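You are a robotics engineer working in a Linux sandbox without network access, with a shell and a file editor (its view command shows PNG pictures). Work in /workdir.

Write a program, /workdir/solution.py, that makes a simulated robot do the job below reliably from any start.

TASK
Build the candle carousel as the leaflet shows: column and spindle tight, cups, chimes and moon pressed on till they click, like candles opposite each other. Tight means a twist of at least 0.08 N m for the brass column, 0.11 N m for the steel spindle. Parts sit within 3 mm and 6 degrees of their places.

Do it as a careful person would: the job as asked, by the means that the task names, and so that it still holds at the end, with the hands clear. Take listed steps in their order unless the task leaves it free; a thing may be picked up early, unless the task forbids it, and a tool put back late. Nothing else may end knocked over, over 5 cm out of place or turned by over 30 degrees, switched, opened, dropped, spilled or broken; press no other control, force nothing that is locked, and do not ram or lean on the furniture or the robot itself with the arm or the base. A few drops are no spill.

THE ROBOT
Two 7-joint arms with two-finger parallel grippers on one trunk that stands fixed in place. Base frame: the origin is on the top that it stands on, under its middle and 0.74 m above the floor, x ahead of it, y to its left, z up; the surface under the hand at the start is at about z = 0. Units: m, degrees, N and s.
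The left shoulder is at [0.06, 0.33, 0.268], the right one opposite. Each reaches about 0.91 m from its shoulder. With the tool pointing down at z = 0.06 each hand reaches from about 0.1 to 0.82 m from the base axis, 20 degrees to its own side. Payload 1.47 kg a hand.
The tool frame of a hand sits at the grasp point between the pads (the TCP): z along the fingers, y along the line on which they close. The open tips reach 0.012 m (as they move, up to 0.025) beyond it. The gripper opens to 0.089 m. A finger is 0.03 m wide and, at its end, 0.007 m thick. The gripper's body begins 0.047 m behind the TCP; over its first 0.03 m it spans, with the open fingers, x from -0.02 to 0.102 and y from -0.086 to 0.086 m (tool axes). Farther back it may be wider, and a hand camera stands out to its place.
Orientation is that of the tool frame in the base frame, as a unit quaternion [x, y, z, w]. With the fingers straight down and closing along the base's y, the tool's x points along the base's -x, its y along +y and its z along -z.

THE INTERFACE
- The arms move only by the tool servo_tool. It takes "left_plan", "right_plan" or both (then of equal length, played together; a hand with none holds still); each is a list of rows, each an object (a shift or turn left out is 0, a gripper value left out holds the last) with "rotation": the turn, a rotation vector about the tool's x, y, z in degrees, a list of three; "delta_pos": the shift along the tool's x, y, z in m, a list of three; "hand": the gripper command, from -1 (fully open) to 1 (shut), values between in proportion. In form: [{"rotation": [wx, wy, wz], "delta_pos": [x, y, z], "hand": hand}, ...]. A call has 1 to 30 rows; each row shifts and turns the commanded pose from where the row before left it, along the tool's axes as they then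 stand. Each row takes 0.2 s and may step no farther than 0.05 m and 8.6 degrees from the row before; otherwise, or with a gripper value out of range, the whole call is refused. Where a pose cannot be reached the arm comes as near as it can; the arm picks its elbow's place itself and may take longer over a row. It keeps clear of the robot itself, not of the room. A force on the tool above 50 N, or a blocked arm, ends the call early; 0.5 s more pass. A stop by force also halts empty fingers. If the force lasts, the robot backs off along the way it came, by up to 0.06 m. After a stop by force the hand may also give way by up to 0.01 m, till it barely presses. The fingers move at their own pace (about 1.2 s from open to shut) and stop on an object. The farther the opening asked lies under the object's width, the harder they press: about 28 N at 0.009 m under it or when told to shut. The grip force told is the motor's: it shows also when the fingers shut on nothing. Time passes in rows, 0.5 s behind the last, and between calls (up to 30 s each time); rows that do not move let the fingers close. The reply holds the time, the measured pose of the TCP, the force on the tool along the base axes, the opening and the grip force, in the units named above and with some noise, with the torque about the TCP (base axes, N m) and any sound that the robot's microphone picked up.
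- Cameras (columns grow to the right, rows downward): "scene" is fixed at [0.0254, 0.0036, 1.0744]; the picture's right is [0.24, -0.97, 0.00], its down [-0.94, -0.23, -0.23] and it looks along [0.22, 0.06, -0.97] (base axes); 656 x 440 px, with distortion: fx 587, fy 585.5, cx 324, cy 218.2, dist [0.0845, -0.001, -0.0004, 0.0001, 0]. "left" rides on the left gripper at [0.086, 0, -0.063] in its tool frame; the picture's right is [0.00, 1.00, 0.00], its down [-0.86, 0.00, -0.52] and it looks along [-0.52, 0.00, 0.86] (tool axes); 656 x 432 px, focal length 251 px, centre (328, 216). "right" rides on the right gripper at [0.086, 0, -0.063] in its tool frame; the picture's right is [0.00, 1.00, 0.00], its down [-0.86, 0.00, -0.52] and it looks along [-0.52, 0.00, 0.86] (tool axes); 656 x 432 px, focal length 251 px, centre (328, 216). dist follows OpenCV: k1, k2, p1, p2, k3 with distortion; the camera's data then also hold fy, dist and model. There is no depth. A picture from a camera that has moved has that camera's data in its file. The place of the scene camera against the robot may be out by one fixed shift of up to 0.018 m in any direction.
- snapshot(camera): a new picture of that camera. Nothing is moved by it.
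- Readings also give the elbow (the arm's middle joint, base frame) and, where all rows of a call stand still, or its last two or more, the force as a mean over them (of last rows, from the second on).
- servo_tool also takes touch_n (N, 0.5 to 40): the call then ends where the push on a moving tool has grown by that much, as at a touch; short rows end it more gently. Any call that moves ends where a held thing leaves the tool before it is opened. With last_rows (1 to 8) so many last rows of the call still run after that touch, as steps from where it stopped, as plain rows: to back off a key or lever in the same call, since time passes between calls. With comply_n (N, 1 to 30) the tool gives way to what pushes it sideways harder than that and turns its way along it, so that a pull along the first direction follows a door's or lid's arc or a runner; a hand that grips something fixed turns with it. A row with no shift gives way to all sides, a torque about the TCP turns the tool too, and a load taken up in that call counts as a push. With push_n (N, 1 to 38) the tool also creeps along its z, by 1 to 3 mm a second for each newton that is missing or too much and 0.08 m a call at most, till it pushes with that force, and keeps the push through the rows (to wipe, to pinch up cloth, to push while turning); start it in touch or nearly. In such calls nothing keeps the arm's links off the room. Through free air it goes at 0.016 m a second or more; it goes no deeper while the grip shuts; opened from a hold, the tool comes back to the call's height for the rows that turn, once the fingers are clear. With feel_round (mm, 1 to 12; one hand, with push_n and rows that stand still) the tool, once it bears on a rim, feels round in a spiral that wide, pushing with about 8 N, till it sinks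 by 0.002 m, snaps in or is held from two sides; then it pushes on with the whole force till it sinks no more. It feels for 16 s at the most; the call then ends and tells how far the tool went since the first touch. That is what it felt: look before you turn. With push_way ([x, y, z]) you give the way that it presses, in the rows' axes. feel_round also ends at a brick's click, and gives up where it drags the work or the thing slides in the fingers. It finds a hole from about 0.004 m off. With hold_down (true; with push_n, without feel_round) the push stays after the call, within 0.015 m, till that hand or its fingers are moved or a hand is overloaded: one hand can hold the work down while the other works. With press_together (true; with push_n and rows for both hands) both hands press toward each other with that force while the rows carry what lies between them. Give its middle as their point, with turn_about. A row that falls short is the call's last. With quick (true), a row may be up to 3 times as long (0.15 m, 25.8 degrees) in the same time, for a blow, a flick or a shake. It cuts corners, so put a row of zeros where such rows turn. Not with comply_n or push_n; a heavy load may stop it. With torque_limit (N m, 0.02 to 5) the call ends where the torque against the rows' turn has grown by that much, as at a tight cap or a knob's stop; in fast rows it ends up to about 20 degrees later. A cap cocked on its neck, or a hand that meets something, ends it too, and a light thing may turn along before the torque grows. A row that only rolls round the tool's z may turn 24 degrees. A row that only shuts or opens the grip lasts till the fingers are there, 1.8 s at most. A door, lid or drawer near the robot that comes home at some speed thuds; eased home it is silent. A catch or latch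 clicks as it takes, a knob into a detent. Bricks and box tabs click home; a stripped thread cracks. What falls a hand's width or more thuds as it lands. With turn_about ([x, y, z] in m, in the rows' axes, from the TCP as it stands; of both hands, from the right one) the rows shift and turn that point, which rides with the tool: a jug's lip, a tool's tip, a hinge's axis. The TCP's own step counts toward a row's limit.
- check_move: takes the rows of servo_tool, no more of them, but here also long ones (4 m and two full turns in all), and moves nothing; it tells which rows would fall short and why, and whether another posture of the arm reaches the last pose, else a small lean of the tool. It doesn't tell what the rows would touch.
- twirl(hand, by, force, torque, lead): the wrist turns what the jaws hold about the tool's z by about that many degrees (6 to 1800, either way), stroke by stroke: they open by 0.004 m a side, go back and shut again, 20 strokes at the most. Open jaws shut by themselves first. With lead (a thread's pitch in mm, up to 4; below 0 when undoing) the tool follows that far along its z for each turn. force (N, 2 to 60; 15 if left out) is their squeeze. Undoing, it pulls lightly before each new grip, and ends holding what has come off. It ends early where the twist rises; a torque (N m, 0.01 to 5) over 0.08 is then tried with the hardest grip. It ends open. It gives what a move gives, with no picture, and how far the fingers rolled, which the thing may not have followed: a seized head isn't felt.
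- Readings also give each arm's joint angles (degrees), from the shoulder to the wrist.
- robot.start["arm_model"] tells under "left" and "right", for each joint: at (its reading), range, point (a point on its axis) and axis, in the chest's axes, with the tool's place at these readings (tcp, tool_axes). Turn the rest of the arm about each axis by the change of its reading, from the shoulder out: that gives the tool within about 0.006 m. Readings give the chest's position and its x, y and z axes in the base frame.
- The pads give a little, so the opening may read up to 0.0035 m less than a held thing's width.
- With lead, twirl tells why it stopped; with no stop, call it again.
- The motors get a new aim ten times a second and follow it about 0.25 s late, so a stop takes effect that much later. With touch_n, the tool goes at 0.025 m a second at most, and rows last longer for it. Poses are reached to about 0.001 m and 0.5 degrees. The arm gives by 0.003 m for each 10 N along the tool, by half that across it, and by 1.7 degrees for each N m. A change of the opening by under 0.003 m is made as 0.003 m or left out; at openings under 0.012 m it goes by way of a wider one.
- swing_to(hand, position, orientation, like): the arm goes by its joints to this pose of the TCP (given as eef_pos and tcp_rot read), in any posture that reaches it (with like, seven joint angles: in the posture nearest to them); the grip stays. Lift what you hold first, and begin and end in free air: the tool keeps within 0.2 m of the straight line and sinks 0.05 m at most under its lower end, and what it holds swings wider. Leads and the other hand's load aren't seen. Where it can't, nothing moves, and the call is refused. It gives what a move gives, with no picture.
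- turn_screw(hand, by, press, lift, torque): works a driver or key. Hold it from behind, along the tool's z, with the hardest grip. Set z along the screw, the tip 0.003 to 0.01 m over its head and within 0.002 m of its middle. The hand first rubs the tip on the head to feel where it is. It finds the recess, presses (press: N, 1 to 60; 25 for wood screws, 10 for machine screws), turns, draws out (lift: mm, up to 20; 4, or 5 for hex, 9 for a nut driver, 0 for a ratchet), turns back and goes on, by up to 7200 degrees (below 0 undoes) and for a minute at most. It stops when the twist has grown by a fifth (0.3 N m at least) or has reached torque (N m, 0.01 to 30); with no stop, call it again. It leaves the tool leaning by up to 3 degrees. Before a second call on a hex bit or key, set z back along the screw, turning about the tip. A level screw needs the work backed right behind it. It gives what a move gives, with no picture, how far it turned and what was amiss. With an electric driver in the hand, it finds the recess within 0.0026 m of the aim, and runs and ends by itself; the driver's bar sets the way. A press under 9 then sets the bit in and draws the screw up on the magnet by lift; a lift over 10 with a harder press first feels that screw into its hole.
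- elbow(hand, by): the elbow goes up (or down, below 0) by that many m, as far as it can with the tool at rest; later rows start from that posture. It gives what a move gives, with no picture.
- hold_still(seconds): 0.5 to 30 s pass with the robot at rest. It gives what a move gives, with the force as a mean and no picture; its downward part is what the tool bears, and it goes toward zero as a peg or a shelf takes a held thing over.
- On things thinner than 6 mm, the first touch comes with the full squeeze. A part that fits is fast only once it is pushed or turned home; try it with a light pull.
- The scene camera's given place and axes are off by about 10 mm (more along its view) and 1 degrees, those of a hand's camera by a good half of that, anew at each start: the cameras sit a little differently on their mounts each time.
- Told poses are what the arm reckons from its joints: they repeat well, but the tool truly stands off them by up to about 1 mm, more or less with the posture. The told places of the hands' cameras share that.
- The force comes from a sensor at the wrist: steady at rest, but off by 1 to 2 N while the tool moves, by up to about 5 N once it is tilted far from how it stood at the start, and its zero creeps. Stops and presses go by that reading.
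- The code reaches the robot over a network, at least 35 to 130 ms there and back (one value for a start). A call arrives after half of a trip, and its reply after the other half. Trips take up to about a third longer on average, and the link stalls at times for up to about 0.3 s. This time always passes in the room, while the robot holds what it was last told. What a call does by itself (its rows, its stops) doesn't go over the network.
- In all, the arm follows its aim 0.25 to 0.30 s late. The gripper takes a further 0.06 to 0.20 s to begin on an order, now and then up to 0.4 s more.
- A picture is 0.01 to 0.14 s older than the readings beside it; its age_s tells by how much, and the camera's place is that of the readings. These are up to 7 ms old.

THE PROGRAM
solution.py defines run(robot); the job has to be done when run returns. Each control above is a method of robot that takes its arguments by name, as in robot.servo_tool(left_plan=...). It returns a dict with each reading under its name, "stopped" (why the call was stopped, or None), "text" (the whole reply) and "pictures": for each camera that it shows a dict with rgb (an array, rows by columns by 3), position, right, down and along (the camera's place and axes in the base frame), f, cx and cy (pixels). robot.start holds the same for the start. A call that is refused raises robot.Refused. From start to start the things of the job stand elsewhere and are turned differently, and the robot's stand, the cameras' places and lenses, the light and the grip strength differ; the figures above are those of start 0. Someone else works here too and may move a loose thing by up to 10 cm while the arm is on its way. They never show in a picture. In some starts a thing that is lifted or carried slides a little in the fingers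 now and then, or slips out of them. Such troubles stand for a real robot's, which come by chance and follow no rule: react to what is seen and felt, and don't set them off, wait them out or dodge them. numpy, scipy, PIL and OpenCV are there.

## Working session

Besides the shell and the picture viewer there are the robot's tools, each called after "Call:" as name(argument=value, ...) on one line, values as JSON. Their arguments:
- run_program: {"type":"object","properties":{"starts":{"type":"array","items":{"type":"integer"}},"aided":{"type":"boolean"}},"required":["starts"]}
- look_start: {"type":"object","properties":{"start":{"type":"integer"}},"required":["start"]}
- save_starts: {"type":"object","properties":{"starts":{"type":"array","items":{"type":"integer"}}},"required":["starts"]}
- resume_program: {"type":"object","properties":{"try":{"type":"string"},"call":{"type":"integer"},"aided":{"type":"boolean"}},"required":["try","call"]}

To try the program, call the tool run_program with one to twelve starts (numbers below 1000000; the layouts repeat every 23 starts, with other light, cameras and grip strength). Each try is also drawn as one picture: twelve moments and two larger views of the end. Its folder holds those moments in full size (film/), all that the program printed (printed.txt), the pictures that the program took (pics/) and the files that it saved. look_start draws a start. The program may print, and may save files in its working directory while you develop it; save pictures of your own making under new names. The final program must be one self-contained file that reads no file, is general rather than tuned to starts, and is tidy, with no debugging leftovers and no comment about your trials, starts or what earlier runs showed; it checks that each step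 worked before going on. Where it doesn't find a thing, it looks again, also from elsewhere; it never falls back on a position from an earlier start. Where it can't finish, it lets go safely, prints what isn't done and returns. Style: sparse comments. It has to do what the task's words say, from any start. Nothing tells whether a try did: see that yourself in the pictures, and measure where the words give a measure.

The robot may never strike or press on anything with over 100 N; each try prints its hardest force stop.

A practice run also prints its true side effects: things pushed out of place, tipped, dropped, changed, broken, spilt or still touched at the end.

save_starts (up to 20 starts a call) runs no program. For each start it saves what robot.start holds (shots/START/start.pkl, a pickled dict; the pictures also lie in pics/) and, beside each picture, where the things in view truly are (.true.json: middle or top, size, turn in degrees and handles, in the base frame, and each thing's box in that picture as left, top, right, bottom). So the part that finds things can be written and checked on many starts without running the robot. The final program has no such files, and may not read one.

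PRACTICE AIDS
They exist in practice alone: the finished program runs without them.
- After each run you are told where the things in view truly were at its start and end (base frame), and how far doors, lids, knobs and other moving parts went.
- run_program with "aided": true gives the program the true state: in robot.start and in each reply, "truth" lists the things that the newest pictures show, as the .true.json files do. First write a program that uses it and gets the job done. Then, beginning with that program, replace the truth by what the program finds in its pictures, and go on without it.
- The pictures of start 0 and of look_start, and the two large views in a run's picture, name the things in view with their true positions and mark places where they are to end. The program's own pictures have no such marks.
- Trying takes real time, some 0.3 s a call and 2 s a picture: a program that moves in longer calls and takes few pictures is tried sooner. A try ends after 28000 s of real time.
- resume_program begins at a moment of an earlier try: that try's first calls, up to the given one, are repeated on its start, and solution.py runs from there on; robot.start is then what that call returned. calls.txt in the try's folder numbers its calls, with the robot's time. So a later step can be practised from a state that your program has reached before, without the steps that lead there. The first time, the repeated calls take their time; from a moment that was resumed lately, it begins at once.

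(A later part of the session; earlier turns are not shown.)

```bash
cd /workdir; cat dev/src/l_cell.py | sed -n 331,600p
```

```text
        hand.jaws(0)
        hand.follow(way)
        hand.line(moved(tool, 0.008 * EZ), step=0.02, rest=2)
        lowest = apply(tool, hand.gripper().shape.corners)[:, 2].min() - self.floor(part.middle())
        if hand.line(moved(tool, -lowest * EZ), step=0.0015, touch_n=4):
            hand.move(by, step=0.004)
            part.T = moved(part.T, by)
        hand.withdraw()

    def set_down(self, hand):
        """Lays what the hand holds on an open spot, upright if it can."""
        space, load, part = Space(hand), hand.load(), hand.held
        level = [aligning(part.T[:3, 2], EZ) @ frame(hand.T[:3, :3]), frame(hand.T[:3, :3]),
                 aligning(hand.T[:3, 2], -EZ) @ frame(hand.T[:3, :3])]
        attitude = next(T for T in level if T[2, 2] < -0.6)
        spots = np.array([(x, y * hand.side, 0) for x in np.arange(0.2, 0.47, 0.02) for y in np.arange(0.04, 0.4, 0.02)])
        spots[:, 2] = self.floor(spots)
        room = np.minimum(self.openness(spots, part), 0.075) - 0.05 * norm(spots - (0.34, 0.18 * hand.side, 0))
        best = [spots[i] for i in np.argsort(-room) if spots[i, 2] != 0.014][:12]
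        for spot, yaw in itertools.product(best, (0, 90, -90, 180)):
            T = turn(EZ, yaw) @ attitude
            lowest = np.vstack([apply(T @ load.T, load.shape.corners), apply(T, hand.gripper().shape.corners)])[:, 2].min()
            T = moved(T, spot + (0.006 - lowest) * EZ - apply(T, load.middle()) * (1, 1, 0))
            if (way := space.way([T], hand.grasp.wide, load)) and hand.travel(way):
                if hand.line(T, step=0.005, rest=2, touch_n=5) and hand.T[2, 3] > T[2, 3] + 0.02:
                    continue
                hand.move(-0.03 * EZ, step=0.002, touch_n=3)
                hand.let_go()
                return hand.withdraw()
        raise Trouble(f"there is no place to lay the {part.kind} down")

    # ------------------------------------------------------------ fitting

    def hover(self, hand, host, seat):
        """The tool's pose in which the part hangs just over its seat."""
        return moved(host.T @ seat @ inv(hand.grip), (JOINTS[hand.held.kind].clear + 6) * MM * EZ)

    def bring(self, hand):
        """Carries the part over a seat, and gives the host, the seat and a view of them from higher up."""
        part = hand.held
        for _ in range(4):
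            hand.other.park()
            plan = cheapest(seatings(hand, part, hand.grasp, hand.grip), 5)
            if not plan:
                raise Trouble(f"the {part.kind} can't be fitted in this grip")
            _, host, seat, way = plan
            hand.follow(way)
            view = hand.snap()
            view.screens.append(Body(part.shape, part.T))
            if not self.check_carousel([view]):
                self.find_carousel()
                continue
            if part.kind != "vane":
                self.see_host(host, [view])
            if alike(way.poses[1], hover := self.hover(hand, host, seat)):
                hand.line(moved(hover, 0.01 * EZ), step=0.025)
                if hand.line(hover, step=0.003, touch_n=5):
                    hand.move(0.006 * EZ)
                return host, seat, view
            self.settle()
        raise Trouble("the carousel doesn't stand still")

    def insert(self, hand, host, seat, offsets):
        """Lowers the part at each of the offsets until it is home, or on its thread; tells whether it is."""
        joint, goal = JOINTS[hand.held.kind], host.T @ seat @ inv(hand.grip)
        up, left = (host.T @ seat)[:3, 2], joint.clear * MM
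        for offset in offsets:
            T = moved(goal, offset)
            hand.line(moved(T, (left + 0.003) * up), step=0.005, rest=2)
            hand.zero, self.clicked = hand.force, False
            if not hand.line(moved(T, -0.004 * up), step=0.0015, touch_n=4):
                break
            left = (hand.tool[:3, 3] - goal[:3, 3]) @ up
            if not joint.torque and (joint.click or MM < left < joint.mouth * MM):
                hand.shove(T, 10)
                left = (hand.tool[:3, 3] - goal[:3, 3]) @ up
            if left < joint.mouth * MM and joint.click:
                hand.shove(T, 40)
                if not self.clicked:
                    raise Trouble(f"the {hand.held.kind} didn't click")
            if self.clicked or left < (joint.mouth if joint.torque else 1.8) * MM:
                return True
            hand.move(0.003 * up, step=0.003)
        hand.line(self.hover(hand, host, seat), step=0.005)
        return False

    def bites(self, hand, axis):
        """Gives the part its first turn without letting go, and tries with a light pull whether its thread holds."""
        def spin(degrees, lead=0.0):
            turns = np.linspace(0, degrees, int(abs(degrees) / 8.4) + 2)[1:]
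            hand.servo([shift(*axis, -lead * a / 360) @ turn(EZ, -a) @ shift(*-axis) @ hand.aim for a in turns])

        hand.other.park()
        hand.move(0.0008 * EZ, rest=2)
        back = hand.free_roll(-1)
        spin(back)
        hand.move(-0.0008 * EZ)
        stroke = hand.free_roll(1)
        spin(stroke, 0.0008)
        hand.move(0.0026 * EZ, step=0.001, rest=3)
        pulling = hand.force[2]
        if pulling < hand.zero[2] - 1.5:
            hand.move(0.3 * MM * (pulling - hand.zero[2]) * EZ)
            return True
        hand.move(0.014 * EZ, step=0.005)
        spin(-stroke - back)
        return False

    def screw(self, hand, part, axis):
        """Turns the part home stroke by stroke, until the wrist feels well over the twist that is asked for."""
        grasp, needed, idle, greatest = hand.grasp, JOINTS[part.kind].torque, [], []
        self.flaws.append(f"the {part.kind} may not be tight")
        hand.line(moved(pointing(yaw_of(hand.T @ inv(DOWN))), (*axis, hand.tool[2, 3])), step=0.004)
        for _ in range(24):
            hand.roll(hand.free_roll(-1), rest=2)
            idle.append(hand.moment[2])
            hand.jaws(0)
            if abs(hand.opening - grasp.width) > 0.003:
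                hand.jaws(grasp.wide)
                break
            hand.roll(hand.free_roll(1) - 20, 0.0008, rest=2, torque_limit=0.09)
            twists = [hand.moment[2] - np.median(idle[-7:])]
            while len(twists) < 14 and max(twists) < FIRM and (len(twists) < 3 or max(twists[-3:]) > 0.045):
                hand.roll(3, rest=2)
                twists.append(hand.moment[2] - np.median(idle[-7:]))
            hand.jaws(grasp.wide)
            idle.append(hand.moment[2])
            if np.median(twists[-3:]) > 0.06:
                greatest.append(max(twists))
                if max(greatest) > FIRM or len(greatest) == 3:
                    break
        if max(greatest, default=0) > needed + 0.025:
            self.flaws.pop()

    def sits(self, part, views):
        """Whether the views show a part in its seat."""
        seen, host = Part(part.kind, part.T), Part(part.host.kind, part.host.T)
        others = self.solids(part, part.host)
        fit([(view, body) for view in views for body in (seen, host)],
            {seen: seen.doubt(2.5, 3, 4), host: self.host_doubt(host), **view_doubts(views[1:], 1.2)}, others, (5, 3, 2, 1.5))
        miss = inv(part.seat) @ inv(host.T) @ seen.T
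        merit = rating(views, seen, [*others, host])[0]
        if merit < 0.4 or norm(miss[:3, 3]) > 0.0025 or tilt_of(miss) > 6 or part.kind == "bar" and abs(yaw_of(miss)) > 4:
            return False
        part.T = part.host.T @ inv(host.T) @ seen.T
        self.keep_turn(part)
        self.settle()
        return True

    def align(self, hand):
        """Tries the part on a seat, watched by the other hand, until it is in; gives the host and the seat."""
        part, watcher, joint, eyes = hand.held, hand.other, JOINTS[hand.held.kind], []
        host, seat, high = self.bring(hand)
        for offsets in (PECKS[:4], PECKS[[0, 4, 5, 6, 7]], PECKS[[0, 8, 9, 10, 11, 12]], PECKS[:6]):
            planned = self.hover(hand, host, seat)
            mouth = apply(host.T @ seat, lathe((0.006, joint.clear * MM), (0.006, joint.clear * MM + 0.012), n=6))
            unlike = [apply(hand.T, hand.camera[:3, 3]), *eyes[-1:]]
            watched = self.look(watcher, mouth, 0.17, -90 * watcher.side, (40, 25, 55), unlike, [part, host])
            views = [hand.snap()] + [watched] * bool(watched)
            eyes += [view.eye() for view in views[1:]]
            self.follow_slide(hand, views)
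            if watched and host.kind == "hub":
                self.face(host, [watched])
            if self.measure(hand, views, host, [high]) < 0.3:
                raise Trouble(f"the {part.kind} isn't in the hand as it was")
            if not alike(planned, self.hover(hand, host, seat)):
                self.settle()
                host, seat, high = self.bring(hand)
            elif self.insert(hand, host, seat, offsets) and (not joint.torque or self.bites(hand, (host.T @ seat)[:2, 3])):
                return host, seat
        raise Trouble(f"the {part.kind} didn't go in")

    def place(self, hand):
        part, watcher, screwed = hand.held, hand.other, JOINTS[hand.held.kind].torque
        host, seat = self.align(hand)
        axis = (host.T @ seat)[:2, 3]
        hand.let_go()
        self.attach(part, host, seat)
        if screwed:
            self.screw(hand, part, axis)
        watched = watcher.snap()
        watcher.park()
        hand.move(0.02 * EZ, step=0.008)
        hand.withdraw()
        if not self.sits(part, [hand.snap(), watched]):
            self.recheck(part)

    def recheck(self, part):
        """Takes a closer look at a part that should be in its seat; if it isn't, it counts as loose again."""
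        views = self.look_round(part.skin(24), 0.19, 3, [part], (30, 10, 45))
        self.check_carousel(views)
        for hub in self.fitted("hub"):
            self.face(hub, views)
        if not self.sits(part, views):
            self.detach(part)
            raise Trouble(f"the {part.kind} isn't in its seat")

    def review(self):
        """Looks the whole carousel over."""
        views = self.look_round(self.base.middle() + 0.08 * EZ, 0.32, 3, self.carousel(), (20, 40, 0))
        if not self.check_carousel(views):
            self.find_carousel()
        for kind in ("bar", "hub"):
            self.face(*self.fitted(kind), views)
        if abs((yaw_of(self.fitted("bar")[0].seat) + 45) % 90 - 45) > 5.5:
            self.flaws.append("the bar isn't midway between the cups")
        for part in [part for part in self.parts if part.host]:
            merit, weight = rating(views, part, self.solids(), 2)
            if merit < 0.35 and weight > 0.4:
                self.recheck(part)

    def recover(self):
        for hand in self.hands.values():
            if not hand.held:
                hand.park()
        for hand in self.hands.values():
            if hand.held:
                hand.withdraw()
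                self.set_down(hand)
                hand.park()

    def advance(self):
        """Does the next step; tells whether there was none left."""
        if self.failures:
            self.recover()
        if not self.base:
            self.survey()
        elif self.failures:
            self.search()
        for kind in self.unfitted()[:1]:
            holder = self.fetch(kind) or self.fetch(kind) or self.fetch(kind)
            if not holder:
                raise Trouble(f"the {kind} doesn't come to lie well")
            self.place(holder)
            return False
        self.review()
        return True

    def build(self):
        for _ in range(70):
            try:
                if self.advance():
                    return
                self.failures = 0
            except Trouble as trouble:
                print(f"Trouble: {trouble}.")
                self.failures += 1
                if self.failures > 8:
                    return


def run(robot):
    cell = Cell(robot)
    cell.build()
    try:
        cell.recover()
    except Trouble as trouble:
        cell.flaws.append(f"the hands aren't clear, as {trouble}")
    undone = [f"a {kind} isn't fitted" for kind in cell.unfitted()] + cell.flaws
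    print(f"Not done: {'; '.join(undone)}." if undone else "The carousel is built.")
```

```bash
cd /workdir; cat dev/src/g_hand.py dev/src/i_scene.py
```

```text
# ---------------------------------------------------------------- the hands

CAMERA_TURN = Rotation.from_euler("zy", [90, -31.15], degrees=True).as_matrix()
CAMERA_PLACE = {"left": (0.0862, 0, -0.0639), "right": (0.0862, 0, -0.0617)}
WIDE = 0.0887


class Trouble(Exception):
    """A step that didn't work."""


class Hand:
    """T is the tool as the joints tell it, aim as it is commanded; sag leads from T to where it truly hangs."""

    def __init__(self, cell, name, model):
        self.cell, self.name, self.side = cell, name, 1 if name == "left" else -1
        self.arm = Arm(model, shift(*cell.robot.start["chest position"]))
        self.camera, self.mount = frame(CAMERA_TURN, CAMERA_PLACE[name]), Pose()
        self.held = self.grip = self.grasp = self.aim = None
        self.trail, self.shunned = [], []
        self.sag, self.zero, self.ceiling, self.backing = np.eye(4), np.zeros(3), 0.0, 0.0

    @property
    def other(self):
        return self.cell.hands[OTHER[self.name]]

    @property
    def tool(self):
        return self.T @ self.sag

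    def read(self, reply):
        def reading(what):
            return np.array(reply[f"{self.name}_{what}"])

        self.q, self.opening = reading("joint angles"), float(reading("opening"))
        self.T = frame(Rotation.from_quat(reading("tcp_rot")).as_matrix(), reading("eef_pos"))
        self.moment = reading("moment")
        self.force = np.array(reply.get(f"{self.name}_mean force", reading("contact_force")))
        if self.aim is None or apart(self.aim, self.T)[0] > 0.005 + 0.0004 * norm(self.force):
            self.aim = self.T
        if self.held:
            self.held.T = self.tool @ self.grip

    def gripper(self):
        return Body(gripper_shape(round(self.opening / MM)), self.tool)

    def load(self):
        return self.held and Body(self.held.shape, self.grip)

    def row_to(self, T):
        """One row, as finely as the arm takes it."""
        step = untwist(inv(self.aim) @ T)
        by, about = step[:3].round(4), np.degrees(step[3:]).round(1)
        self.aim = self.aim @ twist(np.r_[by, np.radians(about)])
        return {"delta_pos": by.tolist(), "rotation": about.tolist()}

    def servo(self, poses, rest=0, **options):
        """Commands the poses one after the other; tells whether a limit among the options ended that."""
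        poses = poses + [None] * rest
        for i in range(0, len(poses), 30):
            start = self.aim
            rows = [{} if T is None else self.row_to(T) for T in poses[i:i + 30]]
            end = self.aim
            reply = self.cell.call("servo_tool", **{f"{self.name}_plan": rows}, **options)
            stopped = reply["stopped"]
            if "out of reach" in reply["text"] and not stopped and apart(end, self.T)[0] > 0.003:
                self.aim = self.T
                self.shunned.append(self.q)
                raise Trouble(f"the {self.name} hand fell short of its aim")
            if stopped and "row's line" in stopped:
                run, gone = end[:3, 3] - start[:3, 3], self.T[:3, 3] - start[:3, 3]
                self.aim = between(start, end, gone @ run / (run @ run + 1e-12))
            elif stopped:
                self.aim = self.T
            if stopped and "asked" not in stopped:
                raise Trouble(f"the {self.name} hand was stopped: {stopped}")
            if stopped:
                return True
        return False

    def line(self, target, step=0.04, **options):
        return self.servo(steps(self.aim, target @ inv(self.sag), step, 8), **options)

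    def move(self, by, **options):
        return self.line(moved(self.aim @ self.sag, by), **options)

    def roll(self, degrees, lead=0.0, **options):
        turns = np.linspace(0, degrees, int(abs(degrees) / 23.8) + 2)[1:]
        return self.servo([self.aim @ turn(EZ, a) @ shift(0, 0, lead * a / 360) for a in turns], **options)

    def free_roll(self, way):
        """How far the tool can roll in one of the two ways."""
        rising = way * self.arm.axes[6] @ self.arm.tool[:3, 2] > 0
        room = (self.arm.high[6] - self.q[6] if rising else self.q[6] - self.arm.low[6]) - 25
        space = Space(self, skip=[p for p in self.cell.parts if norm(p.T[:2, 3] - self.T[:2, 3]) < 0.01])
        blocked = [a - 15 for a in np.arange(15, room + 15, 15) if space.tool(self.T @ turn(EZ, way * a), self.opening) < 0]
        return way * max(0, min([room, *blocked]))

    def jaws(self, opening):
        if abs(opening - self.opening) > 0.002 or not opening:
            command = float(np.clip(1 - 2 * opening / WIDE, -1, 1))
            self.cell.call("servo_tool", **{f"{self.name}_plan": [{"hand": command}]})

    def close_on(self, part, grasp):
        self.zero = self.force
        self.jaws(0)
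        if not -0.003 < self.opening - grasp.width < 0.002:
            width = self.opening
            self.jaws(max(grasp.wide, width + 0.008))
            raise Trouble(f"the fingers closed to {width / MM:.0f} mm, not on the {part.kind}")
        grip = inv(self.tool) @ part.T
        self.grip = shift(y=-apply(grip, grasp.centre)[1]) @ grip
        self.held, self.grasp, part.shape = part, grasp, shape_of(part.kind)

    def let_go(self):
        self.held = None
        self.jaws(self.grasp.loose)

    def lift(self, height, pivot=None):
        """Lifts the part gently. One that stands in a hole is first set upright about the pivot, and rocked if it binds."""
        start, tilts = self.tool, [np.eye(4)] * 2
        if pivot is not None:
            rocks = [turn(EX, 0)] + [turn(axis, a) for axis in (EX, EY) for a in (2, -2)]
            tilts = [shift(*pivot) @ rock @ aligning(self.held.T[:3, 2], EZ) @ shift(*-pivot) for rock in rocks]
        for tilt in tilts:
            if max(apart(tilt @ start, self.tool) / np.array([MM, 0.8])) > 1:
                self.line(tilt @ start, step=0.003, rest=2)
            if not self.move(height * EZ, step=0.002, rest=2, touch_n=4.5) and self.force[2] > self.zero[2] - 3.5:
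                return
        self.line(start, rest=2)
        kind = self.held.kind
        self.let_go()
        raise Trouble(f"the {kind} is caught")

    def shove(self, goal, most):
        """Presses down in small steps, giving way sideways, until it clicks, is past the goal or has that force."""
        for _ in range(24):
            force, miss = self.force - self.zero, goal[:3, 3] - self.tool[:3, 3]
            if self.cell.clicked or force[2] > most or miss[2] > (0.005 if most > 20 else -0.0004):
                break
            aside = 0.14 * MM * force + 0.5 * (miss - miss.clip(-0.5 * MM, 0.5 * MM))
            self.move((*aside[:2], -0.0018 if most > 20 else -0.0012), rest=2)
        self.line(moved(self.tool, 0.0003 * EZ), step=0.005, rest=2)

    def swing(self, q):
        self.aim, self.sag = self.arm.pose(q)[0], np.eye(4)
        try:
            reply = self.cell.call("swing_to", hand=self.name, position=self.aim[:3, 3].tolist(), like=q.tolist(),
                                   orientation=Rotation.from_matrix(self.aim[:3, :3]).as_quat().tolist())
        except self.cell.robot.Refused:
            self.aim = self.T
            return False
        if reply["stopped"]:
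            self.aim = self.T
            raise Trouble(f"the {self.name} hand was stopped: {reply['stopped']}")
        return True

    def glide(self, goal):
        """Joint-wise straight to the goal, in as many swings as keep the tool near its chords."""
        path = self.arm.pose(np.linspace(self.q, goal, 13))[:, :3, 3]
        bulge = norm(np.cross(path - path[0], unit(path[-1] - path[0] + 1e-6))).max()
        sag = min(path[0, 2], path[-1, 2]) - path[:, 2].min()
        if bulge < 0.16 and sag < 0.035 and self.swing(goal):
            return np.abs(goal - self.q).max() < 20
        middle = (self.q + goal) / 2
        return np.abs(goal - self.q).max() > 12 and self.glide(middle) and self.glide(goal)

    def withdraw(self):
        """Backs out of where the fingers are and rises to the height from which the hand came down."""
        backing, self.backing = self.backing, 0.0
        if backing:
            self.move(-backing * self.T[:3, 2], step=0.015)
        if self.ceiling > self.T[2, 3] + 0.003:
            self.move((self.ceiling - self.T[2, 3]) * EZ, step=0.025 if self.held else 0.035)
        self.ceiling = 0.0

    def travel(self, way, effort=300):
        """Goes to the top of the way, above all loose things; tells whether it got there."""
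        self.withdraw()
        space = Space(self, extra=[slab((-300, 900), (-900, 900), (0, self.cell.level() / MM - 12))])
        for goals in (way.postures[:3], way.postures[3:6], way.postures[:3]):
            route = len(goals) and space.route(goals, self.opening, self.load(), effort)
            if route:
                self.trail = [self.q, *route]
                arrived = all(self.glide(q) for q in route)
                distance, turned = apart(way.poses[0], self.T)
                if arrived or distance < 0.004 and turned < 2 and len(space.tracks(self.q[None], way.poses)[0]):
                    self.ceiling = way.poses[0][2, 3]
                    return True
        return False

    def follow(self, way):
        if not (way and self.travel(way)):
            raise Trouble(f"the {self.name} hand found no free way")

    def park(self, busy=None):
        """Goes aside; farther if the other hand is to be busy at a point on this side."""
        self.withdraw()
        spots = [(0.3, 0.32, 0.3), (0.2, 0.68, 0.3), (0.52, 0.36, 0.42), (0.2, 0.36, 0.6)]
        if busy is not None and busy[1] * self.side > 0.1:
            spots = [spots[2], spots[3]] if busy[0] < 0.3 else [spots[1], spots[3]]
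        places = [moved(pointing(-yaw * self.side, 60 * (z > 0.5)), (x, y * self.side, z))
                  for x, y, z in spots for yaw in (30, -30, 90)]
        if any(apart(T, self.T)[0] < 0.01 for T in places):
            return
        space = Space(self)
        ways = filter(None, (space.way([T], self.opening, self.load()) for T in places))
        if not any(self.travel(way) for way in itertools.islice(ways, 4)):
            raise Trouble(f"the {self.name} hand found no way aside")

    def facing(self, point, distance, attitude):
        """The tool's pose in which the camera sees the point clear of the fingers."""
        camera = attitude @ self.camera
        return moved(attitude, point - distance * camera[:3, :3] @ unit((0, -0.24, 1)) - camera[:3, 3])

    def snap(self):
        view = View(self.cell.call("snapshot", camera=self.name)["pictures"][self.name], self.mount)
        self.sag = inv(self.T) @ view.told @ inv(self.camera)
        place = shift(0, self.opening / 2, tip_of(self.opening))
        view.fingers = [Body(shape_of("finger"), self.tool @ turn(EZ, a) @ place) for a in (0, 180)]
        view.gripper = Body(gripper_shape(round(self.opening / MM), camera=False), self.tool)
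        view.screens = [self.other.gripper()]
        view.screens += [Body(Balls(h.arm.balls(h.q)[0], BALL_RADIUS)) for h in (self, self.other)]
        if self.held:
            self.held.T = self.tool @ self.grip
        return view

    def calibrate(self, view):
        """Finds where the camera sits on the hand from the dark outline of the fingers."""
        lines = []
        for finger in view.fingers:
            index, trust = view.contour(finger, most=140)
            lines.append(view.lines(finger, index[(trust == 1) & (finger.shape.at[index, 2] > -0.025)]))
        local, _, normal = map(np.vstack, zip(*lines))
        guesses = np.array(list(itertools.product(np.arange(-0.022, 0.023, 0.002), repeat=3)))
        uv, light = view.pixels(local - guesses[:, None]), np.log(view.rgb.mean(2) + 8)
        contrast = np.clip(view.sample(uv + 4 * normal, light) - view.sample(uv - 4 * normal, light), 0, 0.7)
        self.mount.T = self.mount.T @ shift(*guesses[contrast.mean(1).argmax()])
        fit([(view, finger) for finger in view.fingers], {self.mount: doubt(6, 0.7)}, reaches=(6, 4, 3, 2, 1.5))


# ---------------------------------------------------------------- what is where

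def slab(xs, ys, zs, spacing=400):
    return Body(Solid([block(xs, ys, zs)], spacing))


def easel(T, half):
    return Body(Solid([np.vstack([block((-1, 260), (-half, half), (0,)), block((145, 150), (-half, half), (260,))])], 30), T)


def side_wall(y):
    return Body(slab((-900, 900), (0, 500), (0, 1500)).shape, shift(y=y))


def back_wall(x):
    return Body(slab((0, 500), (-900, 900), (0, 1500)).shape, shift(x))


def merit_of(part):
    return part.merit


def view_doubts(views, mm):
    return {view.error: doubt(mm, 0.12) for view in views}


class Part(Body):
    """A part that is fitted has a host, and a seat in the host's frame."""

    def __init__(self, kind, T, shape=None):
        super().__init__(shape or shape_of(kind), T)
        self.kind, self.merit, self.host, self.seat = kind, 0.0, None, None

    def doubt(self, mm, tilt, yaw):
        return doubt(mm, (tilt, tilt, yaw if self.shape.turned else 1e-3), shift(*self.shape.middle))


class Scene:
    def __init__(self):
        self.parts, self.boards, self.base = [], [], None
        self.room = [slab((-300, 900), (-900, 900), (-50, 0)), slab((-120, 85), (-60, 60), (0, 135), 12),
                     slab((-110, 25), (-30, 30), (0, 900), 40)]
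        self.wall, self.back, self.leaflet = side_wall(0.45), back_wall(0.66), easel(shift(0.46), 400)
        self.clutter = [slab((100, 550), (-500, 455), (0, 110), 60)]

    @property
    def fixtures(self):
        return [*self.room, self.wall, self.back, self.leaflet, *self.boards, *self.clutter]

    def solids(self, *without):
        return [body for body in (*self.boards, self.leaflet, *self.parts) if body not in without]

    def fitted(self, kind):
        return [part for part in self.parts if part.kind == kind and (part.host or part is self.base)]

    def loose(self, kind):
        return [part for part in self.parts if part.kind == kind and not part.host]

    def missing(self):
        return [kind for kind, (_, count, _) in KINDS.items() if sum(part.kind == kind for part in self.parts) < count]

    def unfitted(self):
        return [kind for kind in JOINTS for _ in range(KINDS[kind][1] - len(self.fitted(kind)))]

    def carousel(self):
        return [part for part in self.parts if part.host or part is self.base]

    def level(self):
        """The height that no loose part reaches, wherever it is put."""
        return 0.018 + max([0.05] + [2 * shape_of(kind).middle[2] for kind in self.unfitted()])

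    def top(self):
        return max(part.skin()[:, 2].max() for part in self.carousel())

    def floor(self, points):
        """Height of the surface under each point."""
        height = np.zeros(points.shape[:-1])
        for board in self.boards:
            height[(np.abs(apply(inv(board.T), points)[..., :2]) < (0.145, 0.12)).all(-1)] = 0.018
        if self.base:
            height[norm(points[..., :2] - self.base.T[:2, 3]) < 0.075] = 0.014
        return height

    def openness(self, points, part):
        """How far the points lie, seen from above, from the other parts, the boards' edges and the robot."""
        rims = [body.skin() for body in (*self.solids(part), *self.room[1:])]
        rims += [circle(0.065, 0, 0.06, y) for y in (-0.33, 0.33)]
        return cKDTree(np.vstack(rims)[:, :2]).query(points[..., :2])[0]

    def seats(self, kind):
        """The places still free for a kind of part, as hosts and poses on them."""
        joint = JOINTS[kind]
        hosts = self.fitted(joint.host)
        if joint.host == "cup":
            bar = inv(self.fitted("bar")[0].T)
            hosts = [cup for cup in hosts if (np.prod(apply(bar, cup.T[:3, 3])[:2]) > 0) == (kind == "purple candle")]
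        spots = [turn(EZ, bearing) @ shift(joint.radius * MM, 0, joint.level * MM) for bearing in joint.bearings]
        return [(host, spot) for host in hosts for spot in spots
                if not any(part.host is host and norm(part.seat[:3, 3] - spot[:3, 3]) < 0.006 for part in self.parts)]

    def attach(self, part, host, seat):
        sag = turn(EY, 2.6 * (part.kind == "vane"))
        part.host, part.seat = host, seat @ sag if part.shape.turned else shift(*seat[:3, 3])
        self.parts.append(self.parts.pop(self.parts.index(part)))
        self.settle()

    def detach(self, part):
        part.host = None
        for rider in self.parts:
            if rider.host is part:
                self.detach(rider)

    def settle(self):
        for part in self.parts:
            if part.host:
                part.T = part.host.T @ part.seat

    def keep_turn(self, part):
        """Takes over how the bar or the hub is seen to be turned on its seat."""
        seen = inv(part.host.T) @ part.T if part.host else None
        if part.kind == "bar":
            part.seat = upright(part.seat[:3, 3], yaw_of(seen))
        if part.kind == "hub":
            part.seat = frame(seen[:3, :3], apply(part.seat, HUB_PIVOT) - seen[:3, :3] @ HUB_PIVOT)

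    def locate_wall(self, views):
        """The side wall is where wood on the table meets paler plaster above it."""
        search, ys = Search(views, "paper"), np.arange(0.42, 0.85, 0.004)
        foot = np.stack(np.meshgrid(np.linspace(0.15, 0.7, 24), ys, [0.0]), -1)[:, :, 0]
        steps = [search.tint(i, foot + 0.012 * EZ) - search.tint(i, foot - 0.012 * EY) for i in range(len(views))]
        steps = np.clip(np.hstack(steps), -0.3, 0.8)
        step = np.nansum(steps, 1) / (np.isfinite(steps).sum(1) + 10)
        if step.max() > 0.2:
            self.wall = side_wall(ys[step > 0.8 * step.max()].mean() - 0.018)

    def locate_base(self, views):
        search = Search(views, "black", [self.leaflet])
        base = Part("base", search.standing(shape_of("base"), (0.12, 0.52), (-0.3, 0.25))[0])
        fit([(view, base) for view in views], {base: doubt((8, 8, 0.01), 0.01)}, reaches=(6, 4, 3))
        search, yaws = Search(views, "brass"), np.arange(0, 90, 1.5)
        pins = np.array([apply(base.T @ turn(EZ, yaw + 45), circle(0.058, 0.019, n=4)) for yaw in yaws])
        glint = np.hstack([search.tint(i, pins) for i in range(len(views))])
        base.T = base.T @ turn(EZ, yaws[np.nansum(np.abs(glint - np.nanmedian(glint)).clip(max=1), 1).argmax()])
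        return base

    def locate_fixtures(self, views):
        """Finds the base, the boards and the leaflet, and with them where the cameras truly sit."""
        base, pine, paper = self.locate_base(views), Search(views, "pine"), Search(views, "paper")
        things = [Body(shape_of("board"), pine.standing(shape_of("board"), (0.2, 0.47), ys)[0])
                  for ys in ((0.03, 0.5), (-0.55, -0.05))]
        things += [Body(shape_of("leaflet"), paper.standing(shape_of("leaflet"), (0.42, 0.62), (-0.3, 0.3))[0]), base]
        doubts = {thing: doubt((10, 10, 0.2), (0.03, 0.03, 3)) for thing in things}
        doubts.update({view.mount: doubt(6, 0.7) for view in views})
        fit([(view, thing) for view in views for thing in (*things, *view.fingers)], {**doubts, **view_doubts(views, 0.3)},
            reaches=(9, 6, 4, 3, 2, 1.5), most=140)
        if min(rating(views, thing)[0] for thing in things) < 0.55:
            return False
        self.boards = [Body(Solid([block((-145, 145), (-120, 120), (0, 18))], 12), thing.T) for thing in things[:2]]
        self.leaflet, self.base, self.clutter, self.parts = easel(things[2].T, 213), base, [], [base]
        self.back = back_wall(self.leaflet.T[0, 3] + 0.185)
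        return True

    def judge(self, search, kind, shape, T):
        """A part of the kind fitted to the views from T, with its merit."""
        part, others = Part(kind, T, shape), self.solids()
        fit([(view, part) for view in search.views], {part: part.doubt((4, 4, 2), 6, 6)}, others, (4, 2.5, 1.5), 140)
        merit, weight = rating(search.views, part, others)
        gap = abs(hovering(shape, part.T[None], self.floor)[0])
        part.merit = merit * min(1, search.parted(part, others) / 0.5) * weight / (weight + 0.2)
        part.merit += 0.03 * (tilt_of(part.T) < 8) - min(0.1, 20 * max(0, gap - 0.002))
        return part

    def match(self, search, kinds, seed, known=None):
        """The likeliest part at the seed; one that is known already is also tried turned about."""
        tries = [(kind, *guess) for kind in kinds for guess in search.lying(kind, seed, self.floor)]
        if known:
            tries += [(known.kind, shape_of(known.kind), T) for T in search.spun(shape_of(known.kind), known.T)]
        best = max([*(self.judge(search, *guess) for guess in tries), *[known] * bool(known)], key=merit_of, default=None)
        if best and best.merit > 0.4 and best is not known and best.shape is shape_of(best.kind):
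            over = jogged(best.T[None], best.shape.skin.mean(0), np.r_[0, 0, 0, np.pi * best.T[:3, 0]][None])[0]
            best = max(best, self.judge(search, best.kind, best.shape, over), key=merit_of)
        return best

    def taken(self, points):
        """Whether a good share of the points lies in a part that is known."""
        return any(np.mean(part.shape.depth(apply(inv(part.T), points)).min(-1) < 0.004) > 0.35
                   for part in self.parts if part is not self.base)

    def searching(self, views, material):
        return Search(views, material, [self.leaflet, self.wall, self.back, *self.room[1:]])

    def identify(self, views):
        """Looks in the views for every part that is missing."""
        def wanted(seed):
            return [kind for kind in self.missing() if material in KINDS[kind][0] and not self.taken(seed)]

        def accept(part, least):
            if part.merit > least and part.kind in self.missing() and not self.taken(part.skin()):
                self.parts.append(part)

        for material in dict.fromkeys(material for kind in self.missing() for material in KINDS[kind][0].split()):
            search, doubtful = self.searching(views, material), []
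            for seed in search.seeds(self.floor, (-0.03, self.back.T[0, 3] - 0.04), (-0.6, self.wall.T[1, 3]))[:60]:
                part = self.match(search.near(seed), wanted(seed), seed)
                if part:
                    accept(part, 0.66)
                    doubtful.append([seed, part])
            for most in (6, 3, 3):
                doubtful = sorted((pair for pair in doubtful if wanted(pair[0])), key=lambda pair: -pair[1].merit)
                for pair in doubtful[:most]:
                    seed, part = pair
                    if kinds := wanted(seed):
                        pair[1] = self.match(search.near(seed), kinds, seed, part if part.kind in kinds else None) or part
                        accept(pair[1], 0.62)
            for seed, part in sorted(doubtful, key=lambda pair: -pair[1].merit):
                accept(part, 0.38)
```

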